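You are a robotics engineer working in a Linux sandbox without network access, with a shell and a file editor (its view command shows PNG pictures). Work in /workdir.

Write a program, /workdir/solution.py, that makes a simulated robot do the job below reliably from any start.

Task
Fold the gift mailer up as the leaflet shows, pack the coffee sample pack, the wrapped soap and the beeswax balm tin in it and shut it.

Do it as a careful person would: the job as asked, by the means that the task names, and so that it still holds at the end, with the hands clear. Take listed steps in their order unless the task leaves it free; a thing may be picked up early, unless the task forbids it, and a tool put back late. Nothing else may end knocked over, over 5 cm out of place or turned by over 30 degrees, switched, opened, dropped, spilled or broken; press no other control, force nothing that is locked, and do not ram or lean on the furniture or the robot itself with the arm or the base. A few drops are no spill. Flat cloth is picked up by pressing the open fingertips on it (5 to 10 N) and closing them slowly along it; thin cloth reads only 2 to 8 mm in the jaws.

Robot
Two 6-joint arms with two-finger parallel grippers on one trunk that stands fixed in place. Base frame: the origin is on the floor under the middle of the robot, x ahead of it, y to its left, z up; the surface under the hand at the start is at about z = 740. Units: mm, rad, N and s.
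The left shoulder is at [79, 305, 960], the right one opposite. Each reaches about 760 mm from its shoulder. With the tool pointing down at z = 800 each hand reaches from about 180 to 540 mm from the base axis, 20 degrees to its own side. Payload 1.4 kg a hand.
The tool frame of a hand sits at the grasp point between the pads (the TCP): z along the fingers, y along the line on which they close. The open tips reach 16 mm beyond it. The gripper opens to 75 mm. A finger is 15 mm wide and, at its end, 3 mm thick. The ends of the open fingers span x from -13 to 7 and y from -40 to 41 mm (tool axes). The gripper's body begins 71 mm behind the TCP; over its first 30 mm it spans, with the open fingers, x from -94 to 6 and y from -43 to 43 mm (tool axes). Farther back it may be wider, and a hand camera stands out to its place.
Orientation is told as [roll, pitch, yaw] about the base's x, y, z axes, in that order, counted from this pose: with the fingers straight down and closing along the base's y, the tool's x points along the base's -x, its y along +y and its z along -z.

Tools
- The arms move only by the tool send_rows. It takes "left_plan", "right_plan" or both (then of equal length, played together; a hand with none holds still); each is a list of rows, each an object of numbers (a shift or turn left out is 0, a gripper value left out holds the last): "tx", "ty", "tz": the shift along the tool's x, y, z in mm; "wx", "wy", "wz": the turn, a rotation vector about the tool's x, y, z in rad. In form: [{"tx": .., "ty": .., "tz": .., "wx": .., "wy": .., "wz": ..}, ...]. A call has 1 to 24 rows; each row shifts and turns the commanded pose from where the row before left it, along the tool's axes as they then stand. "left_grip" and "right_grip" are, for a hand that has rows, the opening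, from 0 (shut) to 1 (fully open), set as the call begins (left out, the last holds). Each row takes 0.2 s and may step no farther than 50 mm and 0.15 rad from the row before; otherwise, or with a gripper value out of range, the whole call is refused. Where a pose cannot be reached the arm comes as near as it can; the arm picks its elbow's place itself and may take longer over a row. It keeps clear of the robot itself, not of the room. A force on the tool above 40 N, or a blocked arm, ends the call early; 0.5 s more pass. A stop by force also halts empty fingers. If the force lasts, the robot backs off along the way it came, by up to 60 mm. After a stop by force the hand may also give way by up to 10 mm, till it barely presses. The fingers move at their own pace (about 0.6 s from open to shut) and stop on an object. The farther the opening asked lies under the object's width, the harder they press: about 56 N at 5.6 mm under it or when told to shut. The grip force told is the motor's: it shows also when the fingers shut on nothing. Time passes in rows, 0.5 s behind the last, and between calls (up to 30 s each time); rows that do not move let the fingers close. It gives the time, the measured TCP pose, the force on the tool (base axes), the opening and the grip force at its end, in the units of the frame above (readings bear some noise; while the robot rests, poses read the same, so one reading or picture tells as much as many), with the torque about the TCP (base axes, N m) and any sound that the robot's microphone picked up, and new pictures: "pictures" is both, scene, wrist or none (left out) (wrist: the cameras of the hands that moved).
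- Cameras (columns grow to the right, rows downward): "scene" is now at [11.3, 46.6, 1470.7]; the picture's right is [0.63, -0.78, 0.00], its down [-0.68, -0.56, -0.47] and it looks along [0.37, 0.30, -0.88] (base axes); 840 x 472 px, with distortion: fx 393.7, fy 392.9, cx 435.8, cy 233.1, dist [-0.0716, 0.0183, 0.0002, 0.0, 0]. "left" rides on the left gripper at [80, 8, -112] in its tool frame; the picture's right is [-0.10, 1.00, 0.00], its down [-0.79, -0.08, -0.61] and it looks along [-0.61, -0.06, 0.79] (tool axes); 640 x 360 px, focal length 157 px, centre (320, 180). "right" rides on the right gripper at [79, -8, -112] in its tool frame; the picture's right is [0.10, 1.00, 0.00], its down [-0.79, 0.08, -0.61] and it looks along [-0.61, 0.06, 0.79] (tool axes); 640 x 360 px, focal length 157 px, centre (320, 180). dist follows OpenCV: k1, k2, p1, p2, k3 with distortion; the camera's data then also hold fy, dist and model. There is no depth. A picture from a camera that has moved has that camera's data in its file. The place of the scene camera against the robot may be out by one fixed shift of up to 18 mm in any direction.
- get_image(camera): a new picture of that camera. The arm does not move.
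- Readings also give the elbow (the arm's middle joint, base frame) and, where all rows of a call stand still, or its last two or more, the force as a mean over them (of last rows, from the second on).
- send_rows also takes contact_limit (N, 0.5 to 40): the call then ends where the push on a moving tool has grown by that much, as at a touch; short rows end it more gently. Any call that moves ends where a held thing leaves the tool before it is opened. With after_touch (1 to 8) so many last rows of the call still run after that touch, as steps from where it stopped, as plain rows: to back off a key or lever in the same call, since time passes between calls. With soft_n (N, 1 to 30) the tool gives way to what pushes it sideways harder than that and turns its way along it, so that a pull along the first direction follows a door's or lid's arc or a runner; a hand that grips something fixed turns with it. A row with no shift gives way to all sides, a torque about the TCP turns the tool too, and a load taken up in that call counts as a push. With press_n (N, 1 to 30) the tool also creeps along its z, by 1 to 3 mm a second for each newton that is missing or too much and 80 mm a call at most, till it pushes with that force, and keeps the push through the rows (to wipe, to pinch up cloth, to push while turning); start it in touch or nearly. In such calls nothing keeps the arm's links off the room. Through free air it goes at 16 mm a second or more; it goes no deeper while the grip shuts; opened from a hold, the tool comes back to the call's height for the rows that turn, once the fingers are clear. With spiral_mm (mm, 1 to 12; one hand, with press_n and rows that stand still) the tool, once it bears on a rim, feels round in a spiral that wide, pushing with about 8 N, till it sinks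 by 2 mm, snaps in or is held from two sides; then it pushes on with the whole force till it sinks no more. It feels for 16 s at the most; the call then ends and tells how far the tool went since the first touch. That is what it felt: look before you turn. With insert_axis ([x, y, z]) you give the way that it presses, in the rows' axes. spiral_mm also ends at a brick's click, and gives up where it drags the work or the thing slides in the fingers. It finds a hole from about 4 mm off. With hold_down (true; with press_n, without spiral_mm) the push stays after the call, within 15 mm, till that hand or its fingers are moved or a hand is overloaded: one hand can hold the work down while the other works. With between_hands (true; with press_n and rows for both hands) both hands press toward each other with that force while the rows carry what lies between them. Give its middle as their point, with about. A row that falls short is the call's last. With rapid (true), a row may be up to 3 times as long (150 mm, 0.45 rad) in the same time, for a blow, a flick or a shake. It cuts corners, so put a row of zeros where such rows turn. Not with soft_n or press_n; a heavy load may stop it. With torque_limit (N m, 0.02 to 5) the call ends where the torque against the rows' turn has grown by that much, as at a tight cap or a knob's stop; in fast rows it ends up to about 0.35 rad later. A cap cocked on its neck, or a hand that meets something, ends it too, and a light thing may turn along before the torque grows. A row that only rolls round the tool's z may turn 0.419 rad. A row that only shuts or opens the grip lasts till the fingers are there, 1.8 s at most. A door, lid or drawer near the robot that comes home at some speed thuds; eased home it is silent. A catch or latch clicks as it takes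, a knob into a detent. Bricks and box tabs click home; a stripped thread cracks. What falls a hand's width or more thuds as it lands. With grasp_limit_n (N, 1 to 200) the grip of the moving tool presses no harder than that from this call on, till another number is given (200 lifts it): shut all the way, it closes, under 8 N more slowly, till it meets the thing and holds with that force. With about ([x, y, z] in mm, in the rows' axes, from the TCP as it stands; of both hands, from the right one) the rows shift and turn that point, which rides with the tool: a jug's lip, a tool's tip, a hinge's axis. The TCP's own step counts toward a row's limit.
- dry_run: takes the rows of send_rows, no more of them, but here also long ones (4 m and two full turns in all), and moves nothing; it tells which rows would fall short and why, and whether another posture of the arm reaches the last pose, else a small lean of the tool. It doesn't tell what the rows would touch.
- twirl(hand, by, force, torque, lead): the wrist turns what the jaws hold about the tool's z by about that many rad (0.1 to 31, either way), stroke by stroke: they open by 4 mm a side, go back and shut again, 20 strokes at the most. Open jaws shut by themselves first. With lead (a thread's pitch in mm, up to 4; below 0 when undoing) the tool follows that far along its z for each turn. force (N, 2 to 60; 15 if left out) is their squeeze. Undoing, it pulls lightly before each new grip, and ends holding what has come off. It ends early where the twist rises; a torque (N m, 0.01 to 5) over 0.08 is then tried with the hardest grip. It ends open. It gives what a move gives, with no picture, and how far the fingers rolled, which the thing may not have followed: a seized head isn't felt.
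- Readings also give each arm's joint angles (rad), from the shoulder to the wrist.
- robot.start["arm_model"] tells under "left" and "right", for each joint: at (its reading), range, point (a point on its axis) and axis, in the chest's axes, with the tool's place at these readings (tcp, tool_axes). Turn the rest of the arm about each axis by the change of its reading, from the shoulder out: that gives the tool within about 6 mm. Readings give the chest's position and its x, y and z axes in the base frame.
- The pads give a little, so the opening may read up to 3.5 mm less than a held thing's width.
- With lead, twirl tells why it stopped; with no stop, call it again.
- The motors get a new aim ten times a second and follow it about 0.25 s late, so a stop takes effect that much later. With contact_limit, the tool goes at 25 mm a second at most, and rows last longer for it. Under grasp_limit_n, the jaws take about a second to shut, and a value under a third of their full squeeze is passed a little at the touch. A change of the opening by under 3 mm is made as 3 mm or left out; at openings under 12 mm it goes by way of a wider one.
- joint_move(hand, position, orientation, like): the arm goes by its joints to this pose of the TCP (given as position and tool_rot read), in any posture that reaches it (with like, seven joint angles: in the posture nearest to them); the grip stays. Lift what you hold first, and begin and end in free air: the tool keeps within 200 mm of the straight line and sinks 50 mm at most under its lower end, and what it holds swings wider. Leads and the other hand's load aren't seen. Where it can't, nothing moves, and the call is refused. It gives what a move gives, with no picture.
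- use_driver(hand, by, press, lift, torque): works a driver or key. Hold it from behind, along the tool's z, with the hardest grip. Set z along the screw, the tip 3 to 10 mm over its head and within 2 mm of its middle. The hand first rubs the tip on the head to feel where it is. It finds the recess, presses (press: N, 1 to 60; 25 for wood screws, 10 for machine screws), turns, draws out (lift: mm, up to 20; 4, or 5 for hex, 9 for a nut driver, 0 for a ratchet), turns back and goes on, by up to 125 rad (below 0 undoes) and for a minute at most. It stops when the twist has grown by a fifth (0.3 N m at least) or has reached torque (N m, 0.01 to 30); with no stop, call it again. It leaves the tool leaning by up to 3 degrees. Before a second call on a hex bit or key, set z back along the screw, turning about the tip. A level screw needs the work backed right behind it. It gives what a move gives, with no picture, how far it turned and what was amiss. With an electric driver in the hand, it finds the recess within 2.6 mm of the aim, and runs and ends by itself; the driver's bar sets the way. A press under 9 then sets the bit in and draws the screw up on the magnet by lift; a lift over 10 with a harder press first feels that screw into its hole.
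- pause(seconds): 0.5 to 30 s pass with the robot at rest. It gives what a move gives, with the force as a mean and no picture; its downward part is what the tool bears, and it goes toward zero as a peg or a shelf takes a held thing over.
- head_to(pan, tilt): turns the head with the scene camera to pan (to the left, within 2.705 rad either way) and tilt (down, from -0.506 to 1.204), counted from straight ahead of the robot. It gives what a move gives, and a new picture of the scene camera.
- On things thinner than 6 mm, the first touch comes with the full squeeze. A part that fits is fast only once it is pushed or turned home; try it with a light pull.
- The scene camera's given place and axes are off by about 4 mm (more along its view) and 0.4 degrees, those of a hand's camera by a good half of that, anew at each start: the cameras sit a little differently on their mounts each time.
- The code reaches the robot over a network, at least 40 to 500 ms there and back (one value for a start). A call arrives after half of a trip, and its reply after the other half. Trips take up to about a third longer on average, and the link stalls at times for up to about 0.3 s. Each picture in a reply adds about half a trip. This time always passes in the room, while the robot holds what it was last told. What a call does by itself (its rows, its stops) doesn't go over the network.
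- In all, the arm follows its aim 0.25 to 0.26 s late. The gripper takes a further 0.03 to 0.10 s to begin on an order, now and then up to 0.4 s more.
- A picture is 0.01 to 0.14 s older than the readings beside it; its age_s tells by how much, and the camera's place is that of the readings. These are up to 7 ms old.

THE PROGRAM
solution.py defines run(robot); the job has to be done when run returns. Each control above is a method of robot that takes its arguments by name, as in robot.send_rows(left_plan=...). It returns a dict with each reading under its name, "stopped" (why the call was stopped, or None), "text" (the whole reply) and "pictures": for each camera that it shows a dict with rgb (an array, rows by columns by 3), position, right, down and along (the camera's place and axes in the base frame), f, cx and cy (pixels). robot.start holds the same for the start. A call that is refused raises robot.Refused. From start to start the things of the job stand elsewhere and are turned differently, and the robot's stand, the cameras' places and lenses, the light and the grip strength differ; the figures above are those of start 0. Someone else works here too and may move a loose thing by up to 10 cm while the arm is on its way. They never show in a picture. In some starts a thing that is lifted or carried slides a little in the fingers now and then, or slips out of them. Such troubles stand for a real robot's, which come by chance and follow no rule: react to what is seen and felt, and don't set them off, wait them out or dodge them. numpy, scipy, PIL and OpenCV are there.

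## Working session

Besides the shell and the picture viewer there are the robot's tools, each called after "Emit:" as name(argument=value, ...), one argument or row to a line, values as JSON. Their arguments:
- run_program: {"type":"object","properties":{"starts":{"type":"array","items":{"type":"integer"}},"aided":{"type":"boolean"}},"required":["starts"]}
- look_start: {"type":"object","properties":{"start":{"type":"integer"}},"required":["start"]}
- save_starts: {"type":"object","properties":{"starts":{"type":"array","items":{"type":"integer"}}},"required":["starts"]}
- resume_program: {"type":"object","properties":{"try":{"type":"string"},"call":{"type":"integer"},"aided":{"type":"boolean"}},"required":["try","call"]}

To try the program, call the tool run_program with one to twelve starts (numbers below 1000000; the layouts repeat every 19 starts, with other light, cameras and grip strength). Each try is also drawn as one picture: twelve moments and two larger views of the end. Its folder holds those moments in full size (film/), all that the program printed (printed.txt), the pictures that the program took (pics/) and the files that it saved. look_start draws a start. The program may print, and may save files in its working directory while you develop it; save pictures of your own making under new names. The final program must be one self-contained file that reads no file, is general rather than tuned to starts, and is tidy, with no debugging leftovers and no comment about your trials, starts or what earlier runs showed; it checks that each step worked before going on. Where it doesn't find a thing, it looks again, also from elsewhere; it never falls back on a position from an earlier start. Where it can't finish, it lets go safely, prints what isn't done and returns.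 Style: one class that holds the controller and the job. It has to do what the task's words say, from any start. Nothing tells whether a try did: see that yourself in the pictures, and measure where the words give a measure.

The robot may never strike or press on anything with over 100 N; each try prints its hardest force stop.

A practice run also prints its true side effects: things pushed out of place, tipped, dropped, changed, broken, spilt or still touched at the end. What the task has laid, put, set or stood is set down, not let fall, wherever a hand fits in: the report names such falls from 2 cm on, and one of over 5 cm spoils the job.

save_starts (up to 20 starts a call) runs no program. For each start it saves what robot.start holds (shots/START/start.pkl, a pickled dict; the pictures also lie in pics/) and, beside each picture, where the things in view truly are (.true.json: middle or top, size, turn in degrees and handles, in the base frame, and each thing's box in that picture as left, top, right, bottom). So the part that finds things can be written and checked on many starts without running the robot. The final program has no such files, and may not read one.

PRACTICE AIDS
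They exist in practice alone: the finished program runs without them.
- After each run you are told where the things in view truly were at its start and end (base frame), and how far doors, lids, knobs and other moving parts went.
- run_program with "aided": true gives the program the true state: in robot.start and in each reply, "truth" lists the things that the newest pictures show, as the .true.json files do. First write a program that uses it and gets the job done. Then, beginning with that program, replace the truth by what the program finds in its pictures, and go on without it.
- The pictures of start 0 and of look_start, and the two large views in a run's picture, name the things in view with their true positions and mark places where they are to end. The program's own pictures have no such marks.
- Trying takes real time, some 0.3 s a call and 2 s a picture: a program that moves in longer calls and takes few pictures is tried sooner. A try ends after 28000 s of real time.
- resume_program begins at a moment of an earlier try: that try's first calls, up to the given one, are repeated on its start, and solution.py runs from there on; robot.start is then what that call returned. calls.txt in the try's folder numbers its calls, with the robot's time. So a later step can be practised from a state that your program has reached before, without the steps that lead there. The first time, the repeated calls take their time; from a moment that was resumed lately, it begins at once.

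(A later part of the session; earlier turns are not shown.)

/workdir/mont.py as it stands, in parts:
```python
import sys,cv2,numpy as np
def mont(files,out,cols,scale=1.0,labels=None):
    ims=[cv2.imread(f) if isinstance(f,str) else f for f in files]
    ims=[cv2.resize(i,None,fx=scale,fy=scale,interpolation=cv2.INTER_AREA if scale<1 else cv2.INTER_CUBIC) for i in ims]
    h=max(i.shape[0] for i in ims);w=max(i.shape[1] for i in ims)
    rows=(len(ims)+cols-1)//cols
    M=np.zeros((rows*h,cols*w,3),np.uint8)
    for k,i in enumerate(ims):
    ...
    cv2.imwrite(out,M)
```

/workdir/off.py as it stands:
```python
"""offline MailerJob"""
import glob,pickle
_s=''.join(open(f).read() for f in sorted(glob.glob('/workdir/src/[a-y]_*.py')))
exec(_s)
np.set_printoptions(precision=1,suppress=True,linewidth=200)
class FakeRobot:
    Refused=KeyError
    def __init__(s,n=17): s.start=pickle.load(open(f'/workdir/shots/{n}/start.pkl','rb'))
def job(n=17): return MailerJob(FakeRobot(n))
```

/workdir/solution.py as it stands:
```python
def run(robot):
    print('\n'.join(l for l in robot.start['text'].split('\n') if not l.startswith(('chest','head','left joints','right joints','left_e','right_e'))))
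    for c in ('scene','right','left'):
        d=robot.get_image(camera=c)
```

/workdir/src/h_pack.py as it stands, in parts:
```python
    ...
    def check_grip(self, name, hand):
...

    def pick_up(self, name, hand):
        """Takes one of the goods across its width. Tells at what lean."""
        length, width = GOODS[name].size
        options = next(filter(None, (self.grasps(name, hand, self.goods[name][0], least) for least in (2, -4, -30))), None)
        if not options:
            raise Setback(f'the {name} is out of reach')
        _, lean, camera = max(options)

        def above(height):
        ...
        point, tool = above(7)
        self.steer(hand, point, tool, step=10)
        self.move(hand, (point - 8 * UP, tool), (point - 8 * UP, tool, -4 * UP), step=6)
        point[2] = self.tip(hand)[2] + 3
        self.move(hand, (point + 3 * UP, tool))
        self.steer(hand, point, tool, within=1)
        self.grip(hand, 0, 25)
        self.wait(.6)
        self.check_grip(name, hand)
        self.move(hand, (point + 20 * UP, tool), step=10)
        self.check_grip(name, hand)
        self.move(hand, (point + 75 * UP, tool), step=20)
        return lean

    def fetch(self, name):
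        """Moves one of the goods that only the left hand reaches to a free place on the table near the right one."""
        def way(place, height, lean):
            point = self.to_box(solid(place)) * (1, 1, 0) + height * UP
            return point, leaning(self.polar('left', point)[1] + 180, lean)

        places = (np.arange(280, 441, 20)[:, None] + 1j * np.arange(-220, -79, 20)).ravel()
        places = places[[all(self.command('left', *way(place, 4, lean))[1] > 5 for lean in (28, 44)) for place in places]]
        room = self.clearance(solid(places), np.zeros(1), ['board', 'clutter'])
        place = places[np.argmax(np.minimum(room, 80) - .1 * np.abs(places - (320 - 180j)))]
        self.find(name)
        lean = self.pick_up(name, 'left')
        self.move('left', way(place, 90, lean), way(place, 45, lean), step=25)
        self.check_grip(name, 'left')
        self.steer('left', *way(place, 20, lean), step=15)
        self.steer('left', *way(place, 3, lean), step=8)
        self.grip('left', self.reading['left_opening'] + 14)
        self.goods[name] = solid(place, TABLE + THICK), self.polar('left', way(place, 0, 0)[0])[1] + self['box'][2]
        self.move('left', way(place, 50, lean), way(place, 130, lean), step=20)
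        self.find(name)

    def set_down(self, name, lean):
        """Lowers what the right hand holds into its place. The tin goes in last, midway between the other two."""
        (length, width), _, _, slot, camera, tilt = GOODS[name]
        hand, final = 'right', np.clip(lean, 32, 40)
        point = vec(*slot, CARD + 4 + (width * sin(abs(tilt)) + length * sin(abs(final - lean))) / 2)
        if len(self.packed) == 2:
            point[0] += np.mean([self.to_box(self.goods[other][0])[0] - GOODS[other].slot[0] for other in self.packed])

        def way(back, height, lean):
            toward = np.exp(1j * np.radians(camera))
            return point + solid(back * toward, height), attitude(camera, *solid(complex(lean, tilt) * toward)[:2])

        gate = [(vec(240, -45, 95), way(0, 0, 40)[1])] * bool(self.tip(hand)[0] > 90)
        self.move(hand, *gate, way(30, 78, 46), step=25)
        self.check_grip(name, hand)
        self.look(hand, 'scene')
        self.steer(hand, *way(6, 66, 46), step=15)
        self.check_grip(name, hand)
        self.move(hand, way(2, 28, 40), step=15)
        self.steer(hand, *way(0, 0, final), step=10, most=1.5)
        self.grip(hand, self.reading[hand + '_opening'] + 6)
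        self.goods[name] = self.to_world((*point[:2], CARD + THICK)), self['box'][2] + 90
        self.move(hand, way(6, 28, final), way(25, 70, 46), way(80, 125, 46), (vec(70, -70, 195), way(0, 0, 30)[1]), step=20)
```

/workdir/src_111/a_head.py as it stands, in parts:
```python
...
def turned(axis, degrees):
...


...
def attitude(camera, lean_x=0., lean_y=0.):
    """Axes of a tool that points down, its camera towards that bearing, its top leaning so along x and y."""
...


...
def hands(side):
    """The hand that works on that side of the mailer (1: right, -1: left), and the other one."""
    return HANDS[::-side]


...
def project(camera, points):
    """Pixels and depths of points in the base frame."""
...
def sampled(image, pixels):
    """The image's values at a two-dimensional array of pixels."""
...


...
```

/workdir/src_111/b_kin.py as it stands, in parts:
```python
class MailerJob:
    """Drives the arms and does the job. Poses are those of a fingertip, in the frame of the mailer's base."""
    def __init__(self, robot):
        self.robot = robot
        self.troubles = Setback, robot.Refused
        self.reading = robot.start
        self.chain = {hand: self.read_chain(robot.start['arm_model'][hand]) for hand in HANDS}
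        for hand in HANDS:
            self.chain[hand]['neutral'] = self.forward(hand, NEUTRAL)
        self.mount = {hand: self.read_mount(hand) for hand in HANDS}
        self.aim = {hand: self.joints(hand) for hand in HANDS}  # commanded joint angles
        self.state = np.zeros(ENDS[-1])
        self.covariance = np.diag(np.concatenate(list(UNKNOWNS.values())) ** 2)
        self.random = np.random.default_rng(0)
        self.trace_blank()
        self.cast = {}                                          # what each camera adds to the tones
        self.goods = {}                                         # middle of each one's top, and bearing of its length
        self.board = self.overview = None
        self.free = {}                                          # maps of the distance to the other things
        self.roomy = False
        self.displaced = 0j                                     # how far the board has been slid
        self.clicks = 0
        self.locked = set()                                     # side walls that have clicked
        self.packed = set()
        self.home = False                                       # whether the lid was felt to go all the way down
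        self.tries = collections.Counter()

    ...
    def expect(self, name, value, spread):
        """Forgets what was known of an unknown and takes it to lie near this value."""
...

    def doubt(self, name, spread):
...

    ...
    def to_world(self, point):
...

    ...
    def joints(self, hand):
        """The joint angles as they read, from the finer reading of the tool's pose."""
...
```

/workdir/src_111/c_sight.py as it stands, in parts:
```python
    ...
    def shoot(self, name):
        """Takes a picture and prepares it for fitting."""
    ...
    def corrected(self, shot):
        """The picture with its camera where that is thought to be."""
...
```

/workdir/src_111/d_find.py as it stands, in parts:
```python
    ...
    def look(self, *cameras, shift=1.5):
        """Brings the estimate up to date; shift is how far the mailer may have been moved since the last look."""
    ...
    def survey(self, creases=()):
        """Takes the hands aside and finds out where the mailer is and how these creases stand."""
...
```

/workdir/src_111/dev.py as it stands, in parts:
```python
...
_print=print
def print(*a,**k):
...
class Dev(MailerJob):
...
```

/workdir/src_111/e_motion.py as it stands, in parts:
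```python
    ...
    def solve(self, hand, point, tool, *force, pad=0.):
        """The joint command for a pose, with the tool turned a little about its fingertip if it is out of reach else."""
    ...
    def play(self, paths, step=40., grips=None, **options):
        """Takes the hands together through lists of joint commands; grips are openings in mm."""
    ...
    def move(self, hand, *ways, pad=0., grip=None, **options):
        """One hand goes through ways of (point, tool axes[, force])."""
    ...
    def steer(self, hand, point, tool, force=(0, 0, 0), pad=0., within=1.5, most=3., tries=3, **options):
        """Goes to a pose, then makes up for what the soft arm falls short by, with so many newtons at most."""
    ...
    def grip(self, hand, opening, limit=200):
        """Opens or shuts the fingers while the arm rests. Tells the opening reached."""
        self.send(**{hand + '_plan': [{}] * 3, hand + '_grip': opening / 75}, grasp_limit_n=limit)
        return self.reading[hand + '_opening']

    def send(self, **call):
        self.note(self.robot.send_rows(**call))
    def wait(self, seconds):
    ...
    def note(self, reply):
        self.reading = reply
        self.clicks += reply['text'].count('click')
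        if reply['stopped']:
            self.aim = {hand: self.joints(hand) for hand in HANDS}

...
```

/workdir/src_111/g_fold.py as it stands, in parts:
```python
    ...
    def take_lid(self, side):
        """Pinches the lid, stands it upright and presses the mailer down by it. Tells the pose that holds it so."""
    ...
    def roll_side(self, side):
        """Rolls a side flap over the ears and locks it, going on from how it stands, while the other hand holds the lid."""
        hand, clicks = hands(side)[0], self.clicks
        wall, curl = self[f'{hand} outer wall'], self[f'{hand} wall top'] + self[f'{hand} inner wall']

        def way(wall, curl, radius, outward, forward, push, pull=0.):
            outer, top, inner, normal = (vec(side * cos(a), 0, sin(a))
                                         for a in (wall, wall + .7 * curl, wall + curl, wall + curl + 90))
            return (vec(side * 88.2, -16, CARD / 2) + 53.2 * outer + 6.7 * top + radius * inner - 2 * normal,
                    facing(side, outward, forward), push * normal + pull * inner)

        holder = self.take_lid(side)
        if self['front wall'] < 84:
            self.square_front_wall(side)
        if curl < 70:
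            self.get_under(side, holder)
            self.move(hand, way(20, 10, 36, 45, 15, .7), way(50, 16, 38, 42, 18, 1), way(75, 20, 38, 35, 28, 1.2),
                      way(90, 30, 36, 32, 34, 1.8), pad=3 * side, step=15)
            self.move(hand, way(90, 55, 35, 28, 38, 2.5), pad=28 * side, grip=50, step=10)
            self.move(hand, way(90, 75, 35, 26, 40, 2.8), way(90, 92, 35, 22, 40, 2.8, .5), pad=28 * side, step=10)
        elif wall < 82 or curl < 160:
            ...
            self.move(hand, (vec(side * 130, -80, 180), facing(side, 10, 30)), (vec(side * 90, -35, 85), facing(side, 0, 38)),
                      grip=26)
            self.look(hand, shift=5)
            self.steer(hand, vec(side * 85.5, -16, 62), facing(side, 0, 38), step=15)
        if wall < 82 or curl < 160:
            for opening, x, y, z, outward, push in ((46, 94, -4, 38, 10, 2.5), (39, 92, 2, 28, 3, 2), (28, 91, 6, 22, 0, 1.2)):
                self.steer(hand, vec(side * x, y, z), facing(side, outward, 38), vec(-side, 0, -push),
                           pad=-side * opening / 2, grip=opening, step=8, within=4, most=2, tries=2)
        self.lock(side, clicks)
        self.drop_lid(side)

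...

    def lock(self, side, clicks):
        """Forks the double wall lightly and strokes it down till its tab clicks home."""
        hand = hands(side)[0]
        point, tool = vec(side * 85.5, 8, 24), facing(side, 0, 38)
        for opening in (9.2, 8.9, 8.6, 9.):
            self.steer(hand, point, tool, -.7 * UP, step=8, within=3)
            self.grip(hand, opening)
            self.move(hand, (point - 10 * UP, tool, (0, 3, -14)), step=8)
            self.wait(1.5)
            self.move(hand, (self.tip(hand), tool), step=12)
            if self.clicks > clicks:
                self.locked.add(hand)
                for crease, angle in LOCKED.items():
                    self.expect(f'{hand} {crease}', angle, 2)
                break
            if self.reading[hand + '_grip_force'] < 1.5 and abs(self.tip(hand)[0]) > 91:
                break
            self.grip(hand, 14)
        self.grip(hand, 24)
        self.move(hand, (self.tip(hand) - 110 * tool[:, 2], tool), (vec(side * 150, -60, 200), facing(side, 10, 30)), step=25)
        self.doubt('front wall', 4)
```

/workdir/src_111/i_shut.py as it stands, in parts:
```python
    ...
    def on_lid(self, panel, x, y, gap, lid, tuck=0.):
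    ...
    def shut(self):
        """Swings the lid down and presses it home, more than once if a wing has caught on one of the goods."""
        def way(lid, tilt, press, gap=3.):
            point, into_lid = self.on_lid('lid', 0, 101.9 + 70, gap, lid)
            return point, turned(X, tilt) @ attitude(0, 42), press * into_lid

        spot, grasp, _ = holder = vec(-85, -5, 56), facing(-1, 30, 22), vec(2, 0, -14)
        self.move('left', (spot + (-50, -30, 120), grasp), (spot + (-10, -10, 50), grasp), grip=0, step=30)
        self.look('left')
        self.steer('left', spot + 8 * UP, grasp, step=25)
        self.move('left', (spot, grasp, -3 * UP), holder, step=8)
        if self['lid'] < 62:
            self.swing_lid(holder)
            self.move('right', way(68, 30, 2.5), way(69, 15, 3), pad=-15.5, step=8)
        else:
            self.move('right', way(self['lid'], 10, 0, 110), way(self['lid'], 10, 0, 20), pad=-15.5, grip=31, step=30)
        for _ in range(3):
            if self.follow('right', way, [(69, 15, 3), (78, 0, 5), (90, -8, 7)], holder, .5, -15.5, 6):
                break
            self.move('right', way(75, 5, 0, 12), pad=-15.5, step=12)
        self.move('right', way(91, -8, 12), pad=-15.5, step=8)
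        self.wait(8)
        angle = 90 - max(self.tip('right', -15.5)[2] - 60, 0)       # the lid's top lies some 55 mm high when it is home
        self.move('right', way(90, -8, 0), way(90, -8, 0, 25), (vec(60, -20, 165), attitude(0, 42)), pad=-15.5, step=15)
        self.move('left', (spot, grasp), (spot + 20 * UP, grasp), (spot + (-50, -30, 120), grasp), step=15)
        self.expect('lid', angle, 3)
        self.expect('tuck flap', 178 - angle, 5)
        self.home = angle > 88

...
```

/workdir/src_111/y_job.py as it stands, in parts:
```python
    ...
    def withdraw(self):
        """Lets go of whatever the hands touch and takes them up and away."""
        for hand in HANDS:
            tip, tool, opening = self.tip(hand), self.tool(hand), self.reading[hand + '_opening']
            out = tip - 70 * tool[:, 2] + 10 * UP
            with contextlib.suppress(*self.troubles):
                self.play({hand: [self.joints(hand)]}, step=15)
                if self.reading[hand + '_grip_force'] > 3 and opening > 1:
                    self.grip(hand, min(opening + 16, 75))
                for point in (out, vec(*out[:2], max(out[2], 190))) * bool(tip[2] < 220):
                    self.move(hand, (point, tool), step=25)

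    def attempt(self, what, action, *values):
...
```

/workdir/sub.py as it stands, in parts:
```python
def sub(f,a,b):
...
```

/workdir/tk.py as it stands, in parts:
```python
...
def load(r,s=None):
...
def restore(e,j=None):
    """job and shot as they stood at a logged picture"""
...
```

```bash
cd /workdir && python - <<'E'
from sub import sub
sub('b_kin.py',"""        self.clicks = 0
        self.locked = set()                                     # side walls that have clicked
""","""        self.rolling, self.locked = set(), set()                # the side wall last worked on; those that have clicked
        self.taken = {}                                         # for each hand, the way back for what it has picked up
""")
sub('b_kin.py',"# whether the lid was felt to go all the way down","# whether the lid was felt and seen to be all the way down")
sub('e_motion.py',"""        self.clicks += reply['text'].count('click')
""","""        if 'click' in reply['text']:
            self.locked |= self.rolling
""")
sub('e_motion.py',"""grasp_limit_n=limit)
        return self.reading[hand + '_opening']
""","""grasp_limit_n=limit)
        if self.reading['stopped']:
            self.wait(1)
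""")
sub('e_motion.py','"""Opens or shuts the fingers while the arm rests. Tells the opening reached."""','"""Opens or shuts the fingers while the arm rests."""')
sub('g_fold.py',"hand, clicks = hands(side)[0], self.clicks\n","hand = hands(side)[0]\n")
sub('g_fold.py',"""        holder = self.take_lid(side)
        if self['front wall'] < 84:""","""        self.rolling = {hand}
        holder = self.take_lid(side)
        if self['front wall'] < 84:""")
sub('g_fold.py',"self.lock(side, clicks)","self.lock(side)")
sub('g_fold.py',"def lock(self, side, clicks):","def lock(self, side):")
sub('g_fold.py',"""            self.move(hand, (point - 10 * UP, tool, (0, 3, -14)), step=8)
""","""            with contextlib.suppress(Setback):                  # the fingertips may slip down to the wall's foot
                self.move(hand, (point - 10 * UP, tool, (0, 3, -14)), step=8)
""")
sub('g_fold.py',"""            if self.clicks > clicks:
                self.locked.add(hand)
""","""            if hand in self.locked:
""")
sub('h_pack.py',"""        self.check_grip(name, hand)
        self.move(hand, (point + 20 * UP, tool), step=10)
""","""        self.check_grip(name, hand)
        self.taken[hand] = [self.solve(hand, point + height * UP, tool) for height in (90, 20, 0)]
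        self.move(hand, (point + 20 * UP, tool), step=10)
""")
sub('h_pack.py',"""        self.grip('left', self.reading['left_opening'] + 14)
""","""        self.release('left', 14)
""")
sub('h_pack.py',"""        self.grip(hand, self.reading[hand + '_opening'] + 6)
""","""        self.release(hand, 6)
""")
sub('h_pack.py',"""        self.move(hand, *gate, way(30, 78, 46), step=25)
""","""        self.taken[hand][:0] = [self.solve(hand, *pose) for pose in gate]
        self.move(hand, *gate, way(30, 78, 46), step=25)
""")
sub('h_pack.py',"""    def pick_up(self, name, hand):""","""    def release(self, hand, wider):
        self.taken.pop(hand, None)
        self.grip(hand, min(self.reading[hand + '_opening'] + wider, 75))

    def pick_up(self, name, hand):""")
sub('y_job.py','''        """Lets go of whatever the hands touch and takes them up and away."""
        for hand in HANDS:
            tip, tool, opening = self.tip(hand), self.tool(hand), self.reading[hand + '_opening']
            out = tip - 70 * tool[:, 2] + 10 * UP
            with contextlib.suppress(*self.troubles):
                self.play({hand: [self.joints(hand)]}, step=15)
                if self.reading[hand + '_grip_force'] > 3 and opening > 1:
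                    self.grip(hand, min(opening + 16, 75))
                for point in (out, vec(*out[:2], max(out[2], 190))) * bool(tip[2] < 220):
                    self.move(hand, (point, tool), step=25)
''','''        """Puts back what the hands have picked up, lets go of whatever else they touch and takes them up and away."""
        for hand in HANDS:
            way_back = self.taken.pop(hand, None)
            with contextlib.suppress(*self.troubles):
                self.play({hand: [self.joints(hand)]}, step=15)
                if way_back and self.reading[hand + '_opening'] > 25:
                    self.move(hand, (vec(*self.tip(hand)[:2], 90), self.tool(hand)), step=15)
                    self.play({hand: way_back}, step=15)
            tip, tool = self.tip(hand), self.tool(hand)
            out = tip - 70 * tool[:, 2] + 10 * UP
            with contextlib.suppress(*self.troubles):
                if self.reading[hand + '_opening'] > 1:         # the lightest pinch would lift the mailer
                    self.release(hand, 16)
                for point in (out, vec(*out[:2], max(out[2], 190))) * bool(tip[2] < 220):
                    self.move(hand, (point, tool), step=25)
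''')
sub('i_shut.py',"""        self.move('right', way(91, -8, 12), pad=-15.5, step=8)
        self.wait(8)
""","""        self.move('right', way(91, -8, 12), pad=-15.5, step=8)
        # The left finger stands right beside the lid and could drag it up, so it leaves while the lid is still held down.
        self.move('left', (spot, grasp), (spot + (-8, 0, 20), grasp), (spot + (-50, -30, 120), grasp), step=15)
        self.move('right', way(91, -8, 12), pad=-15.5, step=8)
        self.wait(6)
""")
sub('i_shut.py',"""        self.move('left', (spot, grasp), (spot + 20 * UP, grasp), (spot + (-50, -30, 120), grasp), step=15)
        self.expect('lid', angle, 3)""","""        self.expect('lid', angle, 3)""")
E
grep -n "clicks\|= self.grip\|(self.grip" src/*.py y/base.py
cat > y/e1.py <<'E'
def views(j,tag):
    j.stage=tag
    for p,t in (vec(60,-20,165),attitude(0,42)),(vec(40,-20,95),attitude(0,42)),(vec(110,-30,75),attitude(0,42)),(vec(115,-50,60),attitude(-20,42,-12)):
        j.move('right',(p,t),step=25);j.wait(1);j.shoot('right')
    j.move('right',(vec(120,-30,120),attitude(0,42)),(vec(60,-20,165),attitude(0,42)))
def main(j):
    j.rolling=set();j.taken={}
    j.expect('lid',80,2);j.expect('tuck flap',98,2)
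    views(j,'open');j.stage='shut'
    j.shut()
    views(j,'home')
    j.survey(['lid','tuck flap'])
PEEK=()
E
cat y/base.py y/e1.py > y/run.py; python mk.py y/run.py 99 113_start203 625
```

```text
src/g_fold.py:235:        """Forks the double wall lightly and strokes it down till its tab clicks home."""
113_start203 call 625
```

Emit:
resume_program(
  try="113_start203",
  call=625,
  aided=true,
)

```text
start 203: the program ran to its end; ended at 1085 s after 43 calls; force stops 0; side effects: none; picture: runs/118_start203/film.png
truly, at the start (base frame, mm): gift mailer middle [391.0, 23.0, 741.0], turned -49.0 degrees; coffee sample pack middle [307.0, -287.0, 756.0], turned 91.0 degrees; gift mailer inside top [394.0, 25.0, 743.0], turned -49.0 degrees; wrapped soap middle [394.0, -285.0, 756.0], turned 91.0 degrees; beeswax balm tin middle [467.0, -283.0, 756.0], turned 91.0 degrees; gift mailer left front ear middle [266.0, 54.0, 741.0], turned to -0.0 degrees (shut 90.0, open 0.0); gift mailer left outer wall middle [316.0, 109.0, 741.0], turned to -0.0 degrees (shut 90.0, open 0.0); goods board middle [382.0, -285.0, 744.0], turned 91.0 degrees; gift mailer left wall top middle [296.0, 132.0, 741.0], turned to -0.0 degrees (shut 90.0, open 0.0); gift mailer front wall middle [335.0, -27.0, 741.0], turned to 0.0 degrees (shut 90.0, open 0.0); gift mailer left inner wall middle [277.0, 154.0, 741.0], turned to -0.0 degrees (shut 90.0, open 0.0); gift mailer left back ear middle [378.0, 151.0, 741.0], turned to 0.0 degrees (shut 90.0, open 0.0); gift mailer back wall middle [449.0, 72.0, 741.0], turned to -0.0 degrees (shut 90.0, open 0.0); gift mailer right front ear middle [405.0, -106.0, 741.0], turned to -0.0 degrees (shut 90.0, open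 0.0); gift mailer right outer wall middle [467.0, -64.0, 741.0], turned to -0.0 degrees (shut 90.0, open 0.0); gift mailer left lid wing middle [441.0, 194.0, 741.0], turned to 0.0 degrees (shut 90.0, open 0.0)
truly, at the end (base frame, mm): gift mailer right wall top middle [417.0, 12.0, 795.0], turned to 83.9 degrees (shut 90.0, open 0.0); gift mailer right outer wall middle [417.0, 9.0, 768.0], turned to 89.5 degrees (shut 90.0, open 0.0); gift mailer right lid wing middle [417.0, 21.0, 773.0], turned to 92.5 degrees (shut 90.0, open 0.0); gift mailer right inner wall middle [417.0, 16.0, 770.0], turned to 95.3 degrees (shut 90.0, open 0.0); gift mailer lid middle [409.0, 97.0, 792.0], turned to 91.5 degrees (shut 90.0, open 0.0); gift mailer front wall middle [360.0, 92.0, 768.0], turned to 89.2 degrees (shut 90.0, open 0.0); gift mailer back wall middle [457.0, 102.0, 768.0], turned to 91.3 degrees (shut 90.0, open 0.0); gift mailer left wall top middle [401.0, 182.0, 794.0], turned to 94.6 degrees (shut 90.0, open 0.0); goods board middle [382.0, -285.0, 744.0], turned 91.0 degrees; gift mailer left inner wall middle [401.0, 178.0, 768.0], turned to 84.6 degrees (shut 90.0, open 0.0); gift mailer left outer wall middle [401.0, 185.0, 768.0], turned to 89.5 degrees (shut 90.0, open 0.0); checked napkin middle [577.0, 571.0, 765.0], its own corners [[546.0, 574.0, 741.0], [606.0, 498.0, 745.0], [652.0, 574.0, 779.0], [488.0, 603.0, 742.0]], 20% lying open
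truly, parts that move: gift mailer left front ear turns from 90 (shut) to 0 (open) degrees: -0 at the start, -0 to -0 on the way, -0 at the end; gift mailer left outer wall turns from 90 (shut) to 0 (open) degrees: -0 at the start, -0 to 90 on the way, 89.5 at the end; gift mailer left wall top turns from 90 (shut) to 0 (open) degrees: -0 at the start, -0 to 94.9 on the way, 94.6 at the end; gift mailer front wall turns from 90 (shut) to 0 (open) degrees: 0 at the start, 0 to 89.2 on the way, 89.2 at the end; gift mailer left inner wall turns from 90 (shut) to 0 (open) degrees: -0 at the start, -0 to 84.6 on the way, 84.6 at the end; gift mailer left back ear turns from 90 (shut) to 0 (open) degrees: 0 at the start, 0 to 0 on the way, 0 at the end; gift mailer back wall turns from 90 (shut) to 0 (open) degrees: -0 at the start, -0 to 91.3 on the way, 91.3 at the end; gift mailer right front ear turns from 90 (shut) to 0 (open) degrees: -0 at the start, -0 to -0 on the way, -0 at the end
```

```bash
cd /workdir && cat > t57.py <<'E'
from tk import *
import sys
L=load(118,203);j=job(17);ims=[]
for e in [e for e in L if e['stage'] in('open','home')][:8]:
    j,s=restore(e,j);st,cov=j.state.copy(),j.covariance.copy();out=[]
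    for a in (70,76,81,86,91):
        j.state,j.covariance=st.copy(),cov.copy();j.doubt('box',(3,3,2));j.expect('lid',a,1.5);j.expect('tuck flap',179-a,1.5)
        sc,sh=j.fit([s]);out.append(f"{a}:{sc:.1f}/{sh:.2f}>{j['lid']:.0f}")
    print(e['stage'],e['n'],*out);ims.append(cv2.resize(s['rgb'][:220,120:520,::-1],(640,352)))
mont([ims[i] for i in (1,5,2,6,3,7)],'v/a.png',2)
E
python t57.py
```

```text
open 628 70:36.1/0.94>71 76:39.2/0.99>78 81:39.7/0.99>81 86:40.3/0.99>84 91:43.1/0.96>92
open 631 70:30.6/0.91>70 76:34.2/0.98>79 81:34.9/0.98>81 86:35.1/1.00>83 91:34.7/0.93>91
open 634 70:23.3/0.91>70 76:25.8/0.98>77 81:27.1/1.00>81 86:25.4/0.98>87 91:22.0/0.93>91
open 637 70:18.9/0.92>72 76:20.7/0.94>76 81:22.8/0.98>81 86:20.8/0.98>86 91:21.1/1.00>91
home 654 70:29.0/0.88>71 76:31.0/0.91>76 81:36.1/0.98>82 86:37.6/0.99>85 91:41.7/1.00>91
home 657 70:28.5/0.88>69 76:27.3/0.88>76 81:30.6/0.93>82 86:33.2/0.97>86 91:36.8/0.97>91
home 660 70:23.7/0.93>70 76:23.1/0.94>76 81:22.4/0.93>81 86:24.4/0.96>86 91:25.2/1.00>91
home 663 70:14.6/0.80>70 76:18.2/0.88>76 81:20.1/0.91>81 86:20.1/0.94>86 91:21.6/1.00>91
```

View /workdir/v/a.png

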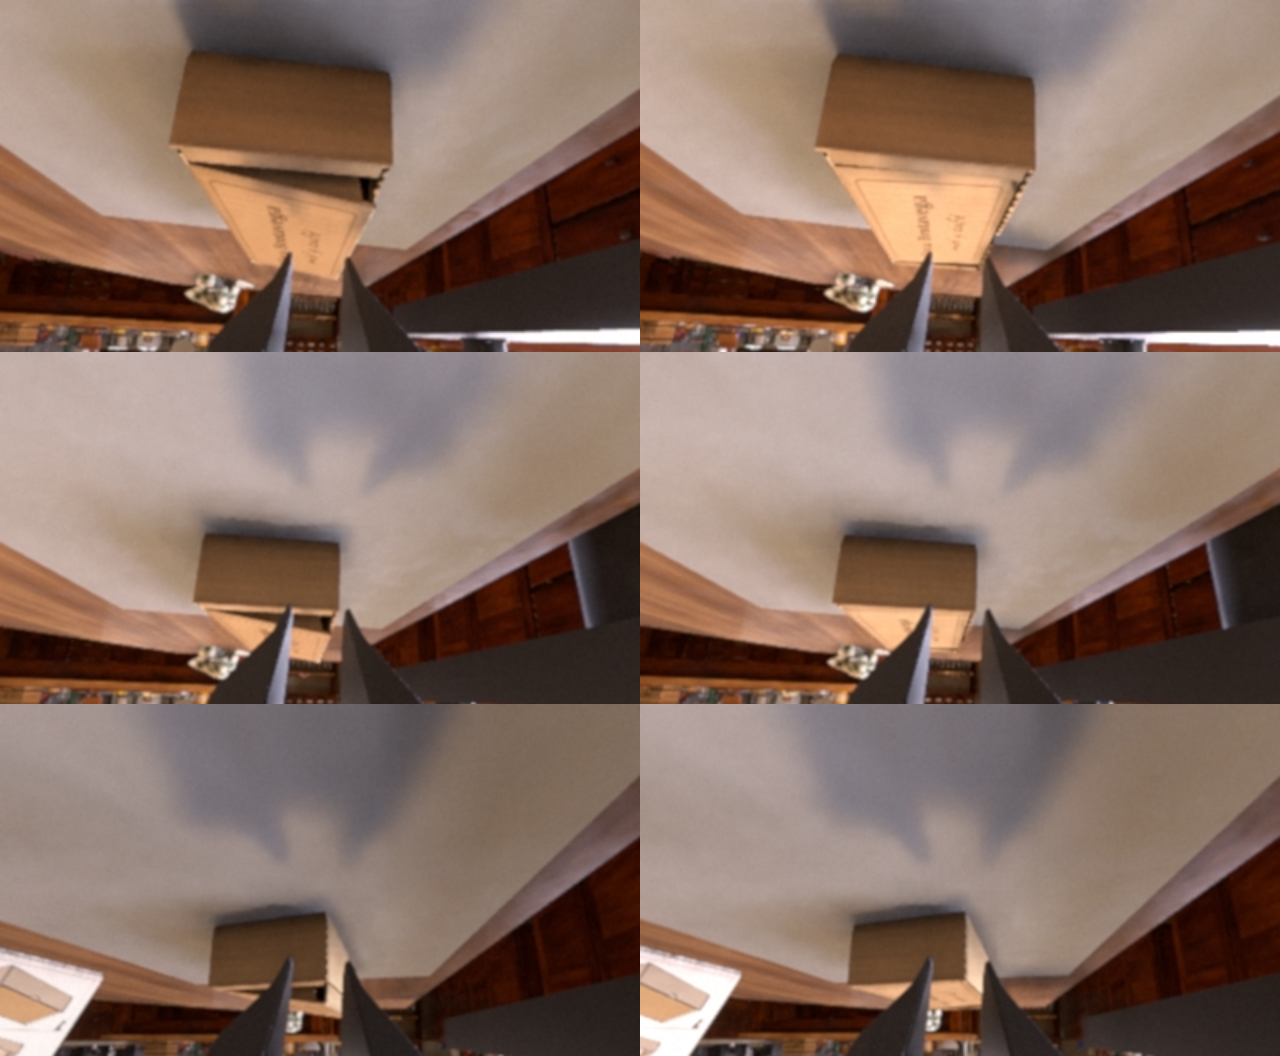

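```bash
cd /workdir && python - <<'E'
from sub import sub
sub('i_shut.py',"""        self.move('right', way(90, -8, 0), way(90, -8, 0, 25), (vec(60, -20, 165), attitude(0, 42)), pad=-15.5, step=15)
        self.expect('lid', angle, 3)
        self.expect('tuck flap', 178 - angle, 5)
        self.home = angle > 88
""","""        self.move('right', way(90, -8, 0), way(90, -8, 0, 35), pad=-15.5, step=15)
        self.expect('lid', angle, 3)
        self.expect('tuck flap', 178 - angle, 5)
        self.home = angle > 88 and self.gap_shade() < .7
        self.move('right', (vec(60, -20, 165), attitude(0, 42)), step=25)

    def gap_shade(self):
        \"\"\"Looks across the lid's front corner, where a black gap opens unless the lid is down. Tells how much darker
        than the lid the darkest spot there is.\"\"\"
        self.move('right', (vec(35, -65, 100), attitude(0, 42)), step=20)
        self.wait(2)
        camera = self.corrected(self.look('right')[0])
        corner = self.to_world([[(x, y, 54) for x in range(58, 74, 2) for y in range(-42, 20, 2)]])
        brightness = np.sort(sampled(camera['tones'], project(camera, corner)[0])[0, :, 0])
        return brightness[-40] - brightness[3]
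""")
E
cat >> y/base.py <<'E'
def _gap(s):
    r=MailerJob.gap_shade(s);_print('gap',round(float(r),2),s.robot.fresh.get('lid',{}).get('now'));return r
Dev.gap_shade=_gap
E
cat > y/e1.py <<'E'
def main(j):
    j.rolling=set();j.taken={}
    j.expect('lid',90,3);j.expect('tuck flap',88,5)
    def way(lid, tilt, press, gap=3.,r=70):
        point, into_lid = j.on_lid('lid', 0, 101.9 + r, gap, lid)
        return point, turned(X, tilt) @ attitude(0, 42), press * into_lid
    j.move('right',(vec(60,-20,165),attitude(0,42)));j.stage='gap'
    j.gap_shade()
    for a in 84,86,88,91:
        j.move('right', way(80, 0, 0, 20), pad=-15.5, grip=31, step=30)
        j.steer('right',*way(a,0,2.5,0),pad=-15.5,step=8)
        j.move('right', way(80, 0, 0, 25), pad=-15.5, step=15)
        j.expect('lid',90,3);j.expect('tuck flap',88,5)
        j.gap_shade()
PEEK=()
E
cat y/base.py y/e1.py > y/run.py; python mk.py y/run.py 99 113_start203 625
```

```text
113_start203 call 625
```

Emit:
resume_program(
  try="113_start203",
  call=625,
  aided=true,
)

```text
start 203: the program ran to its end; ended at 1071 s after 36 calls; force stops 0; side effects: none; picture: runs/119_start203/film.png
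truly, at the start (base frame, mm): gift mailer middle [391.0, 23.0, 741.0], turned -49.0 degrees; coffee sample pack middle [307.0, -287.0, 756.0], turned 91.0 degrees; gift mailer inside top [394.0, 25.0, 743.0], turned -49.0 degrees; wrapped soap middle [394.0, -285.0, 756.0], turned 91.0 degrees; beeswax balm tin middle [467.0, -283.0, 756.0], turned 91.0 degrees; gift mailer left front ear middle [266.0, 54.0, 741.0], turned to -0.0 degrees (shut 90.0, open 0.0); gift mailer left outer wall middle [316.0, 109.0, 741.0], turned to -0.0 degrees (shut 90.0, open 0.0); goods board middle [382.0, -285.0, 744.0], turned 91.0 degrees; gift mailer left wall top middle [296.0, 132.0, 741.0], turned to -0.0 degrees (shut 90.0, open 0.0); gift mailer front wall middle [335.0, -27.0, 741.0], turned to 0.0 degrees (shut 90.0, open 0.0); gift mailer left inner wall middle [277.0, 154.0, 741.0], turned to -0.0 degrees (shut 90.0, open 0.0); gift mailer left back ear middle [378.0, 151.0, 741.0], turned to 0.0 degrees (shut 90.0, open 0.0); gift mailer back wall middle [449.0, 72.0, 741.0], turned to -0.0 degrees (shut 90.0, open 0.0); gift mailer right front ear middle [405.0, -106.0, 741.0], turned to -0.0 degrees (shut 90.0, open 0.0); gift mailer right outer wall middle [467.0, -64.0, 741.0], turned to -0.0 degrees (shut 90.0, open 0.0); gift mailer left lid wing middle [441.0, 194.0, 741.0], turned to 0.0 degrees (shut 90.0, open 0.0)
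truly, at the end (base frame, mm): gift mailer middle [416.0, 113.0, 741.0], turned -86.0 degrees; gift mailer right wall top middle [422.0, 28.0, 795.0], turned to 83.9 degrees (shut 90.0, open 0.0); gift mailer front wall middle [367.0, 109.0, 768.0], turned to 89.2 degrees (shut 90.0, open 0.0); gift mailer tuck flap middle [370.0, 109.0, 767.0], turned to 88.1 degrees (shut 90.0, open 0.0); gift mailer right lid wing middle [423.0, 37.0, 773.0], turned to 92.5 degrees (shut 90.0, open 0.0); gift mailer lid middle [417.0, 113.0, 792.0], turned to 91.4 degrees (shut 90.0, open 0.0); gift mailer right outer wall middle [423.0, 25.0, 768.0], turned to 89.5 degrees (shut 90.0, open 0.0); gift mailer back wall middle [464.0, 116.0, 768.0], turned to 91.3 degrees (shut 90.0, open 0.0); gift mailer left wall top middle [410.0, 198.0, 794.0], turned to 94.8 degrees (shut 90.0, open 0.0); gift mailer left lid wing middle [411.0, 189.0, 773.0], turned to 92.2 degrees (shut 90.0, open 0.0); gift mailer left inner wall middle [410.0, 194.0, 768.0], turned to 84.4 degrees (shut 90.0, open 0.0); gift mailer left outer wall middle [410.0, 201.0, 768.0], turned to 89.5 degrees (shut 90.0, open 0.0); checked napkin middle [577.0, 571.0, 765.0], its own corners [[546.0, 574.0, 741.0], [606.0, 498.0, 745.0], [652.0, 574.0, 779.0], [488.0, 603.0, 742.0]], 20% lying open; goods board middle [382.0, -285.0, 744.0], turned 91.0 degrees
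truly, parts that move: gift mailer left front ear turns from 90 (shut) to 0 (open) degrees: -0 at the start, -0 to -0 on the way, -0 at the end; gift mailer left outer wall turns from 90 (shut) to 0 (open) degrees: -0 at the start, -0 to 89.5 on the way, 89.5 at the end; gift mailer left wall top turns from 90 (shut) to 0 (open) degrees: -0 at the start, -0 to 94.9 on the way, 94.8 at the end; gift mailer front wall turns from 90 (shut) to 0 (open) degrees: 0 at the start, 0 to 89.3 on the way, 89.2 at the end; gift mailer left inner wall turns from 90 (shut) to 0 (open) degrees: -0 at the start, -0 to 84.4 on the way, 84.4 at the end; gift mailer left back ear turns from 90 (shut) to 0 (open) degrees: 0 at the start, 0 to 0 on the way, 0 at the end; gift mailer back wall turns from 90 (shut) to 0 (open) degrees: -0 at the start, -0 to 91.3 on the way, 91.3 at the end; gift mailer right front ear turns from 90 (shut) to 0 (open) degrees: -0 at the start, -0 to -0 on the way, -0 at the end
gap 2.57 79.7
gap 2.66 80.0
gap 0.17 91.4
gap 0.12 91.4
gap 0.16 91.4
```

```bash
cd /workdir && cat src/[a-z]_*.py > solution.py; python lint.py; wc solution.py; ls src
```

```text
unused def __init__
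unused def __getitem__
unused import numpy
[]
longest 136
  1913  13429 107562 solution.py
a_head.py
b_kin.py
c_sight.py
d_find.py
dev.py
e_motion.py
f_place.py
f_room.py
g_fold.py
h_pack.py
i_shut.py
y_job.py
z_run.py
```

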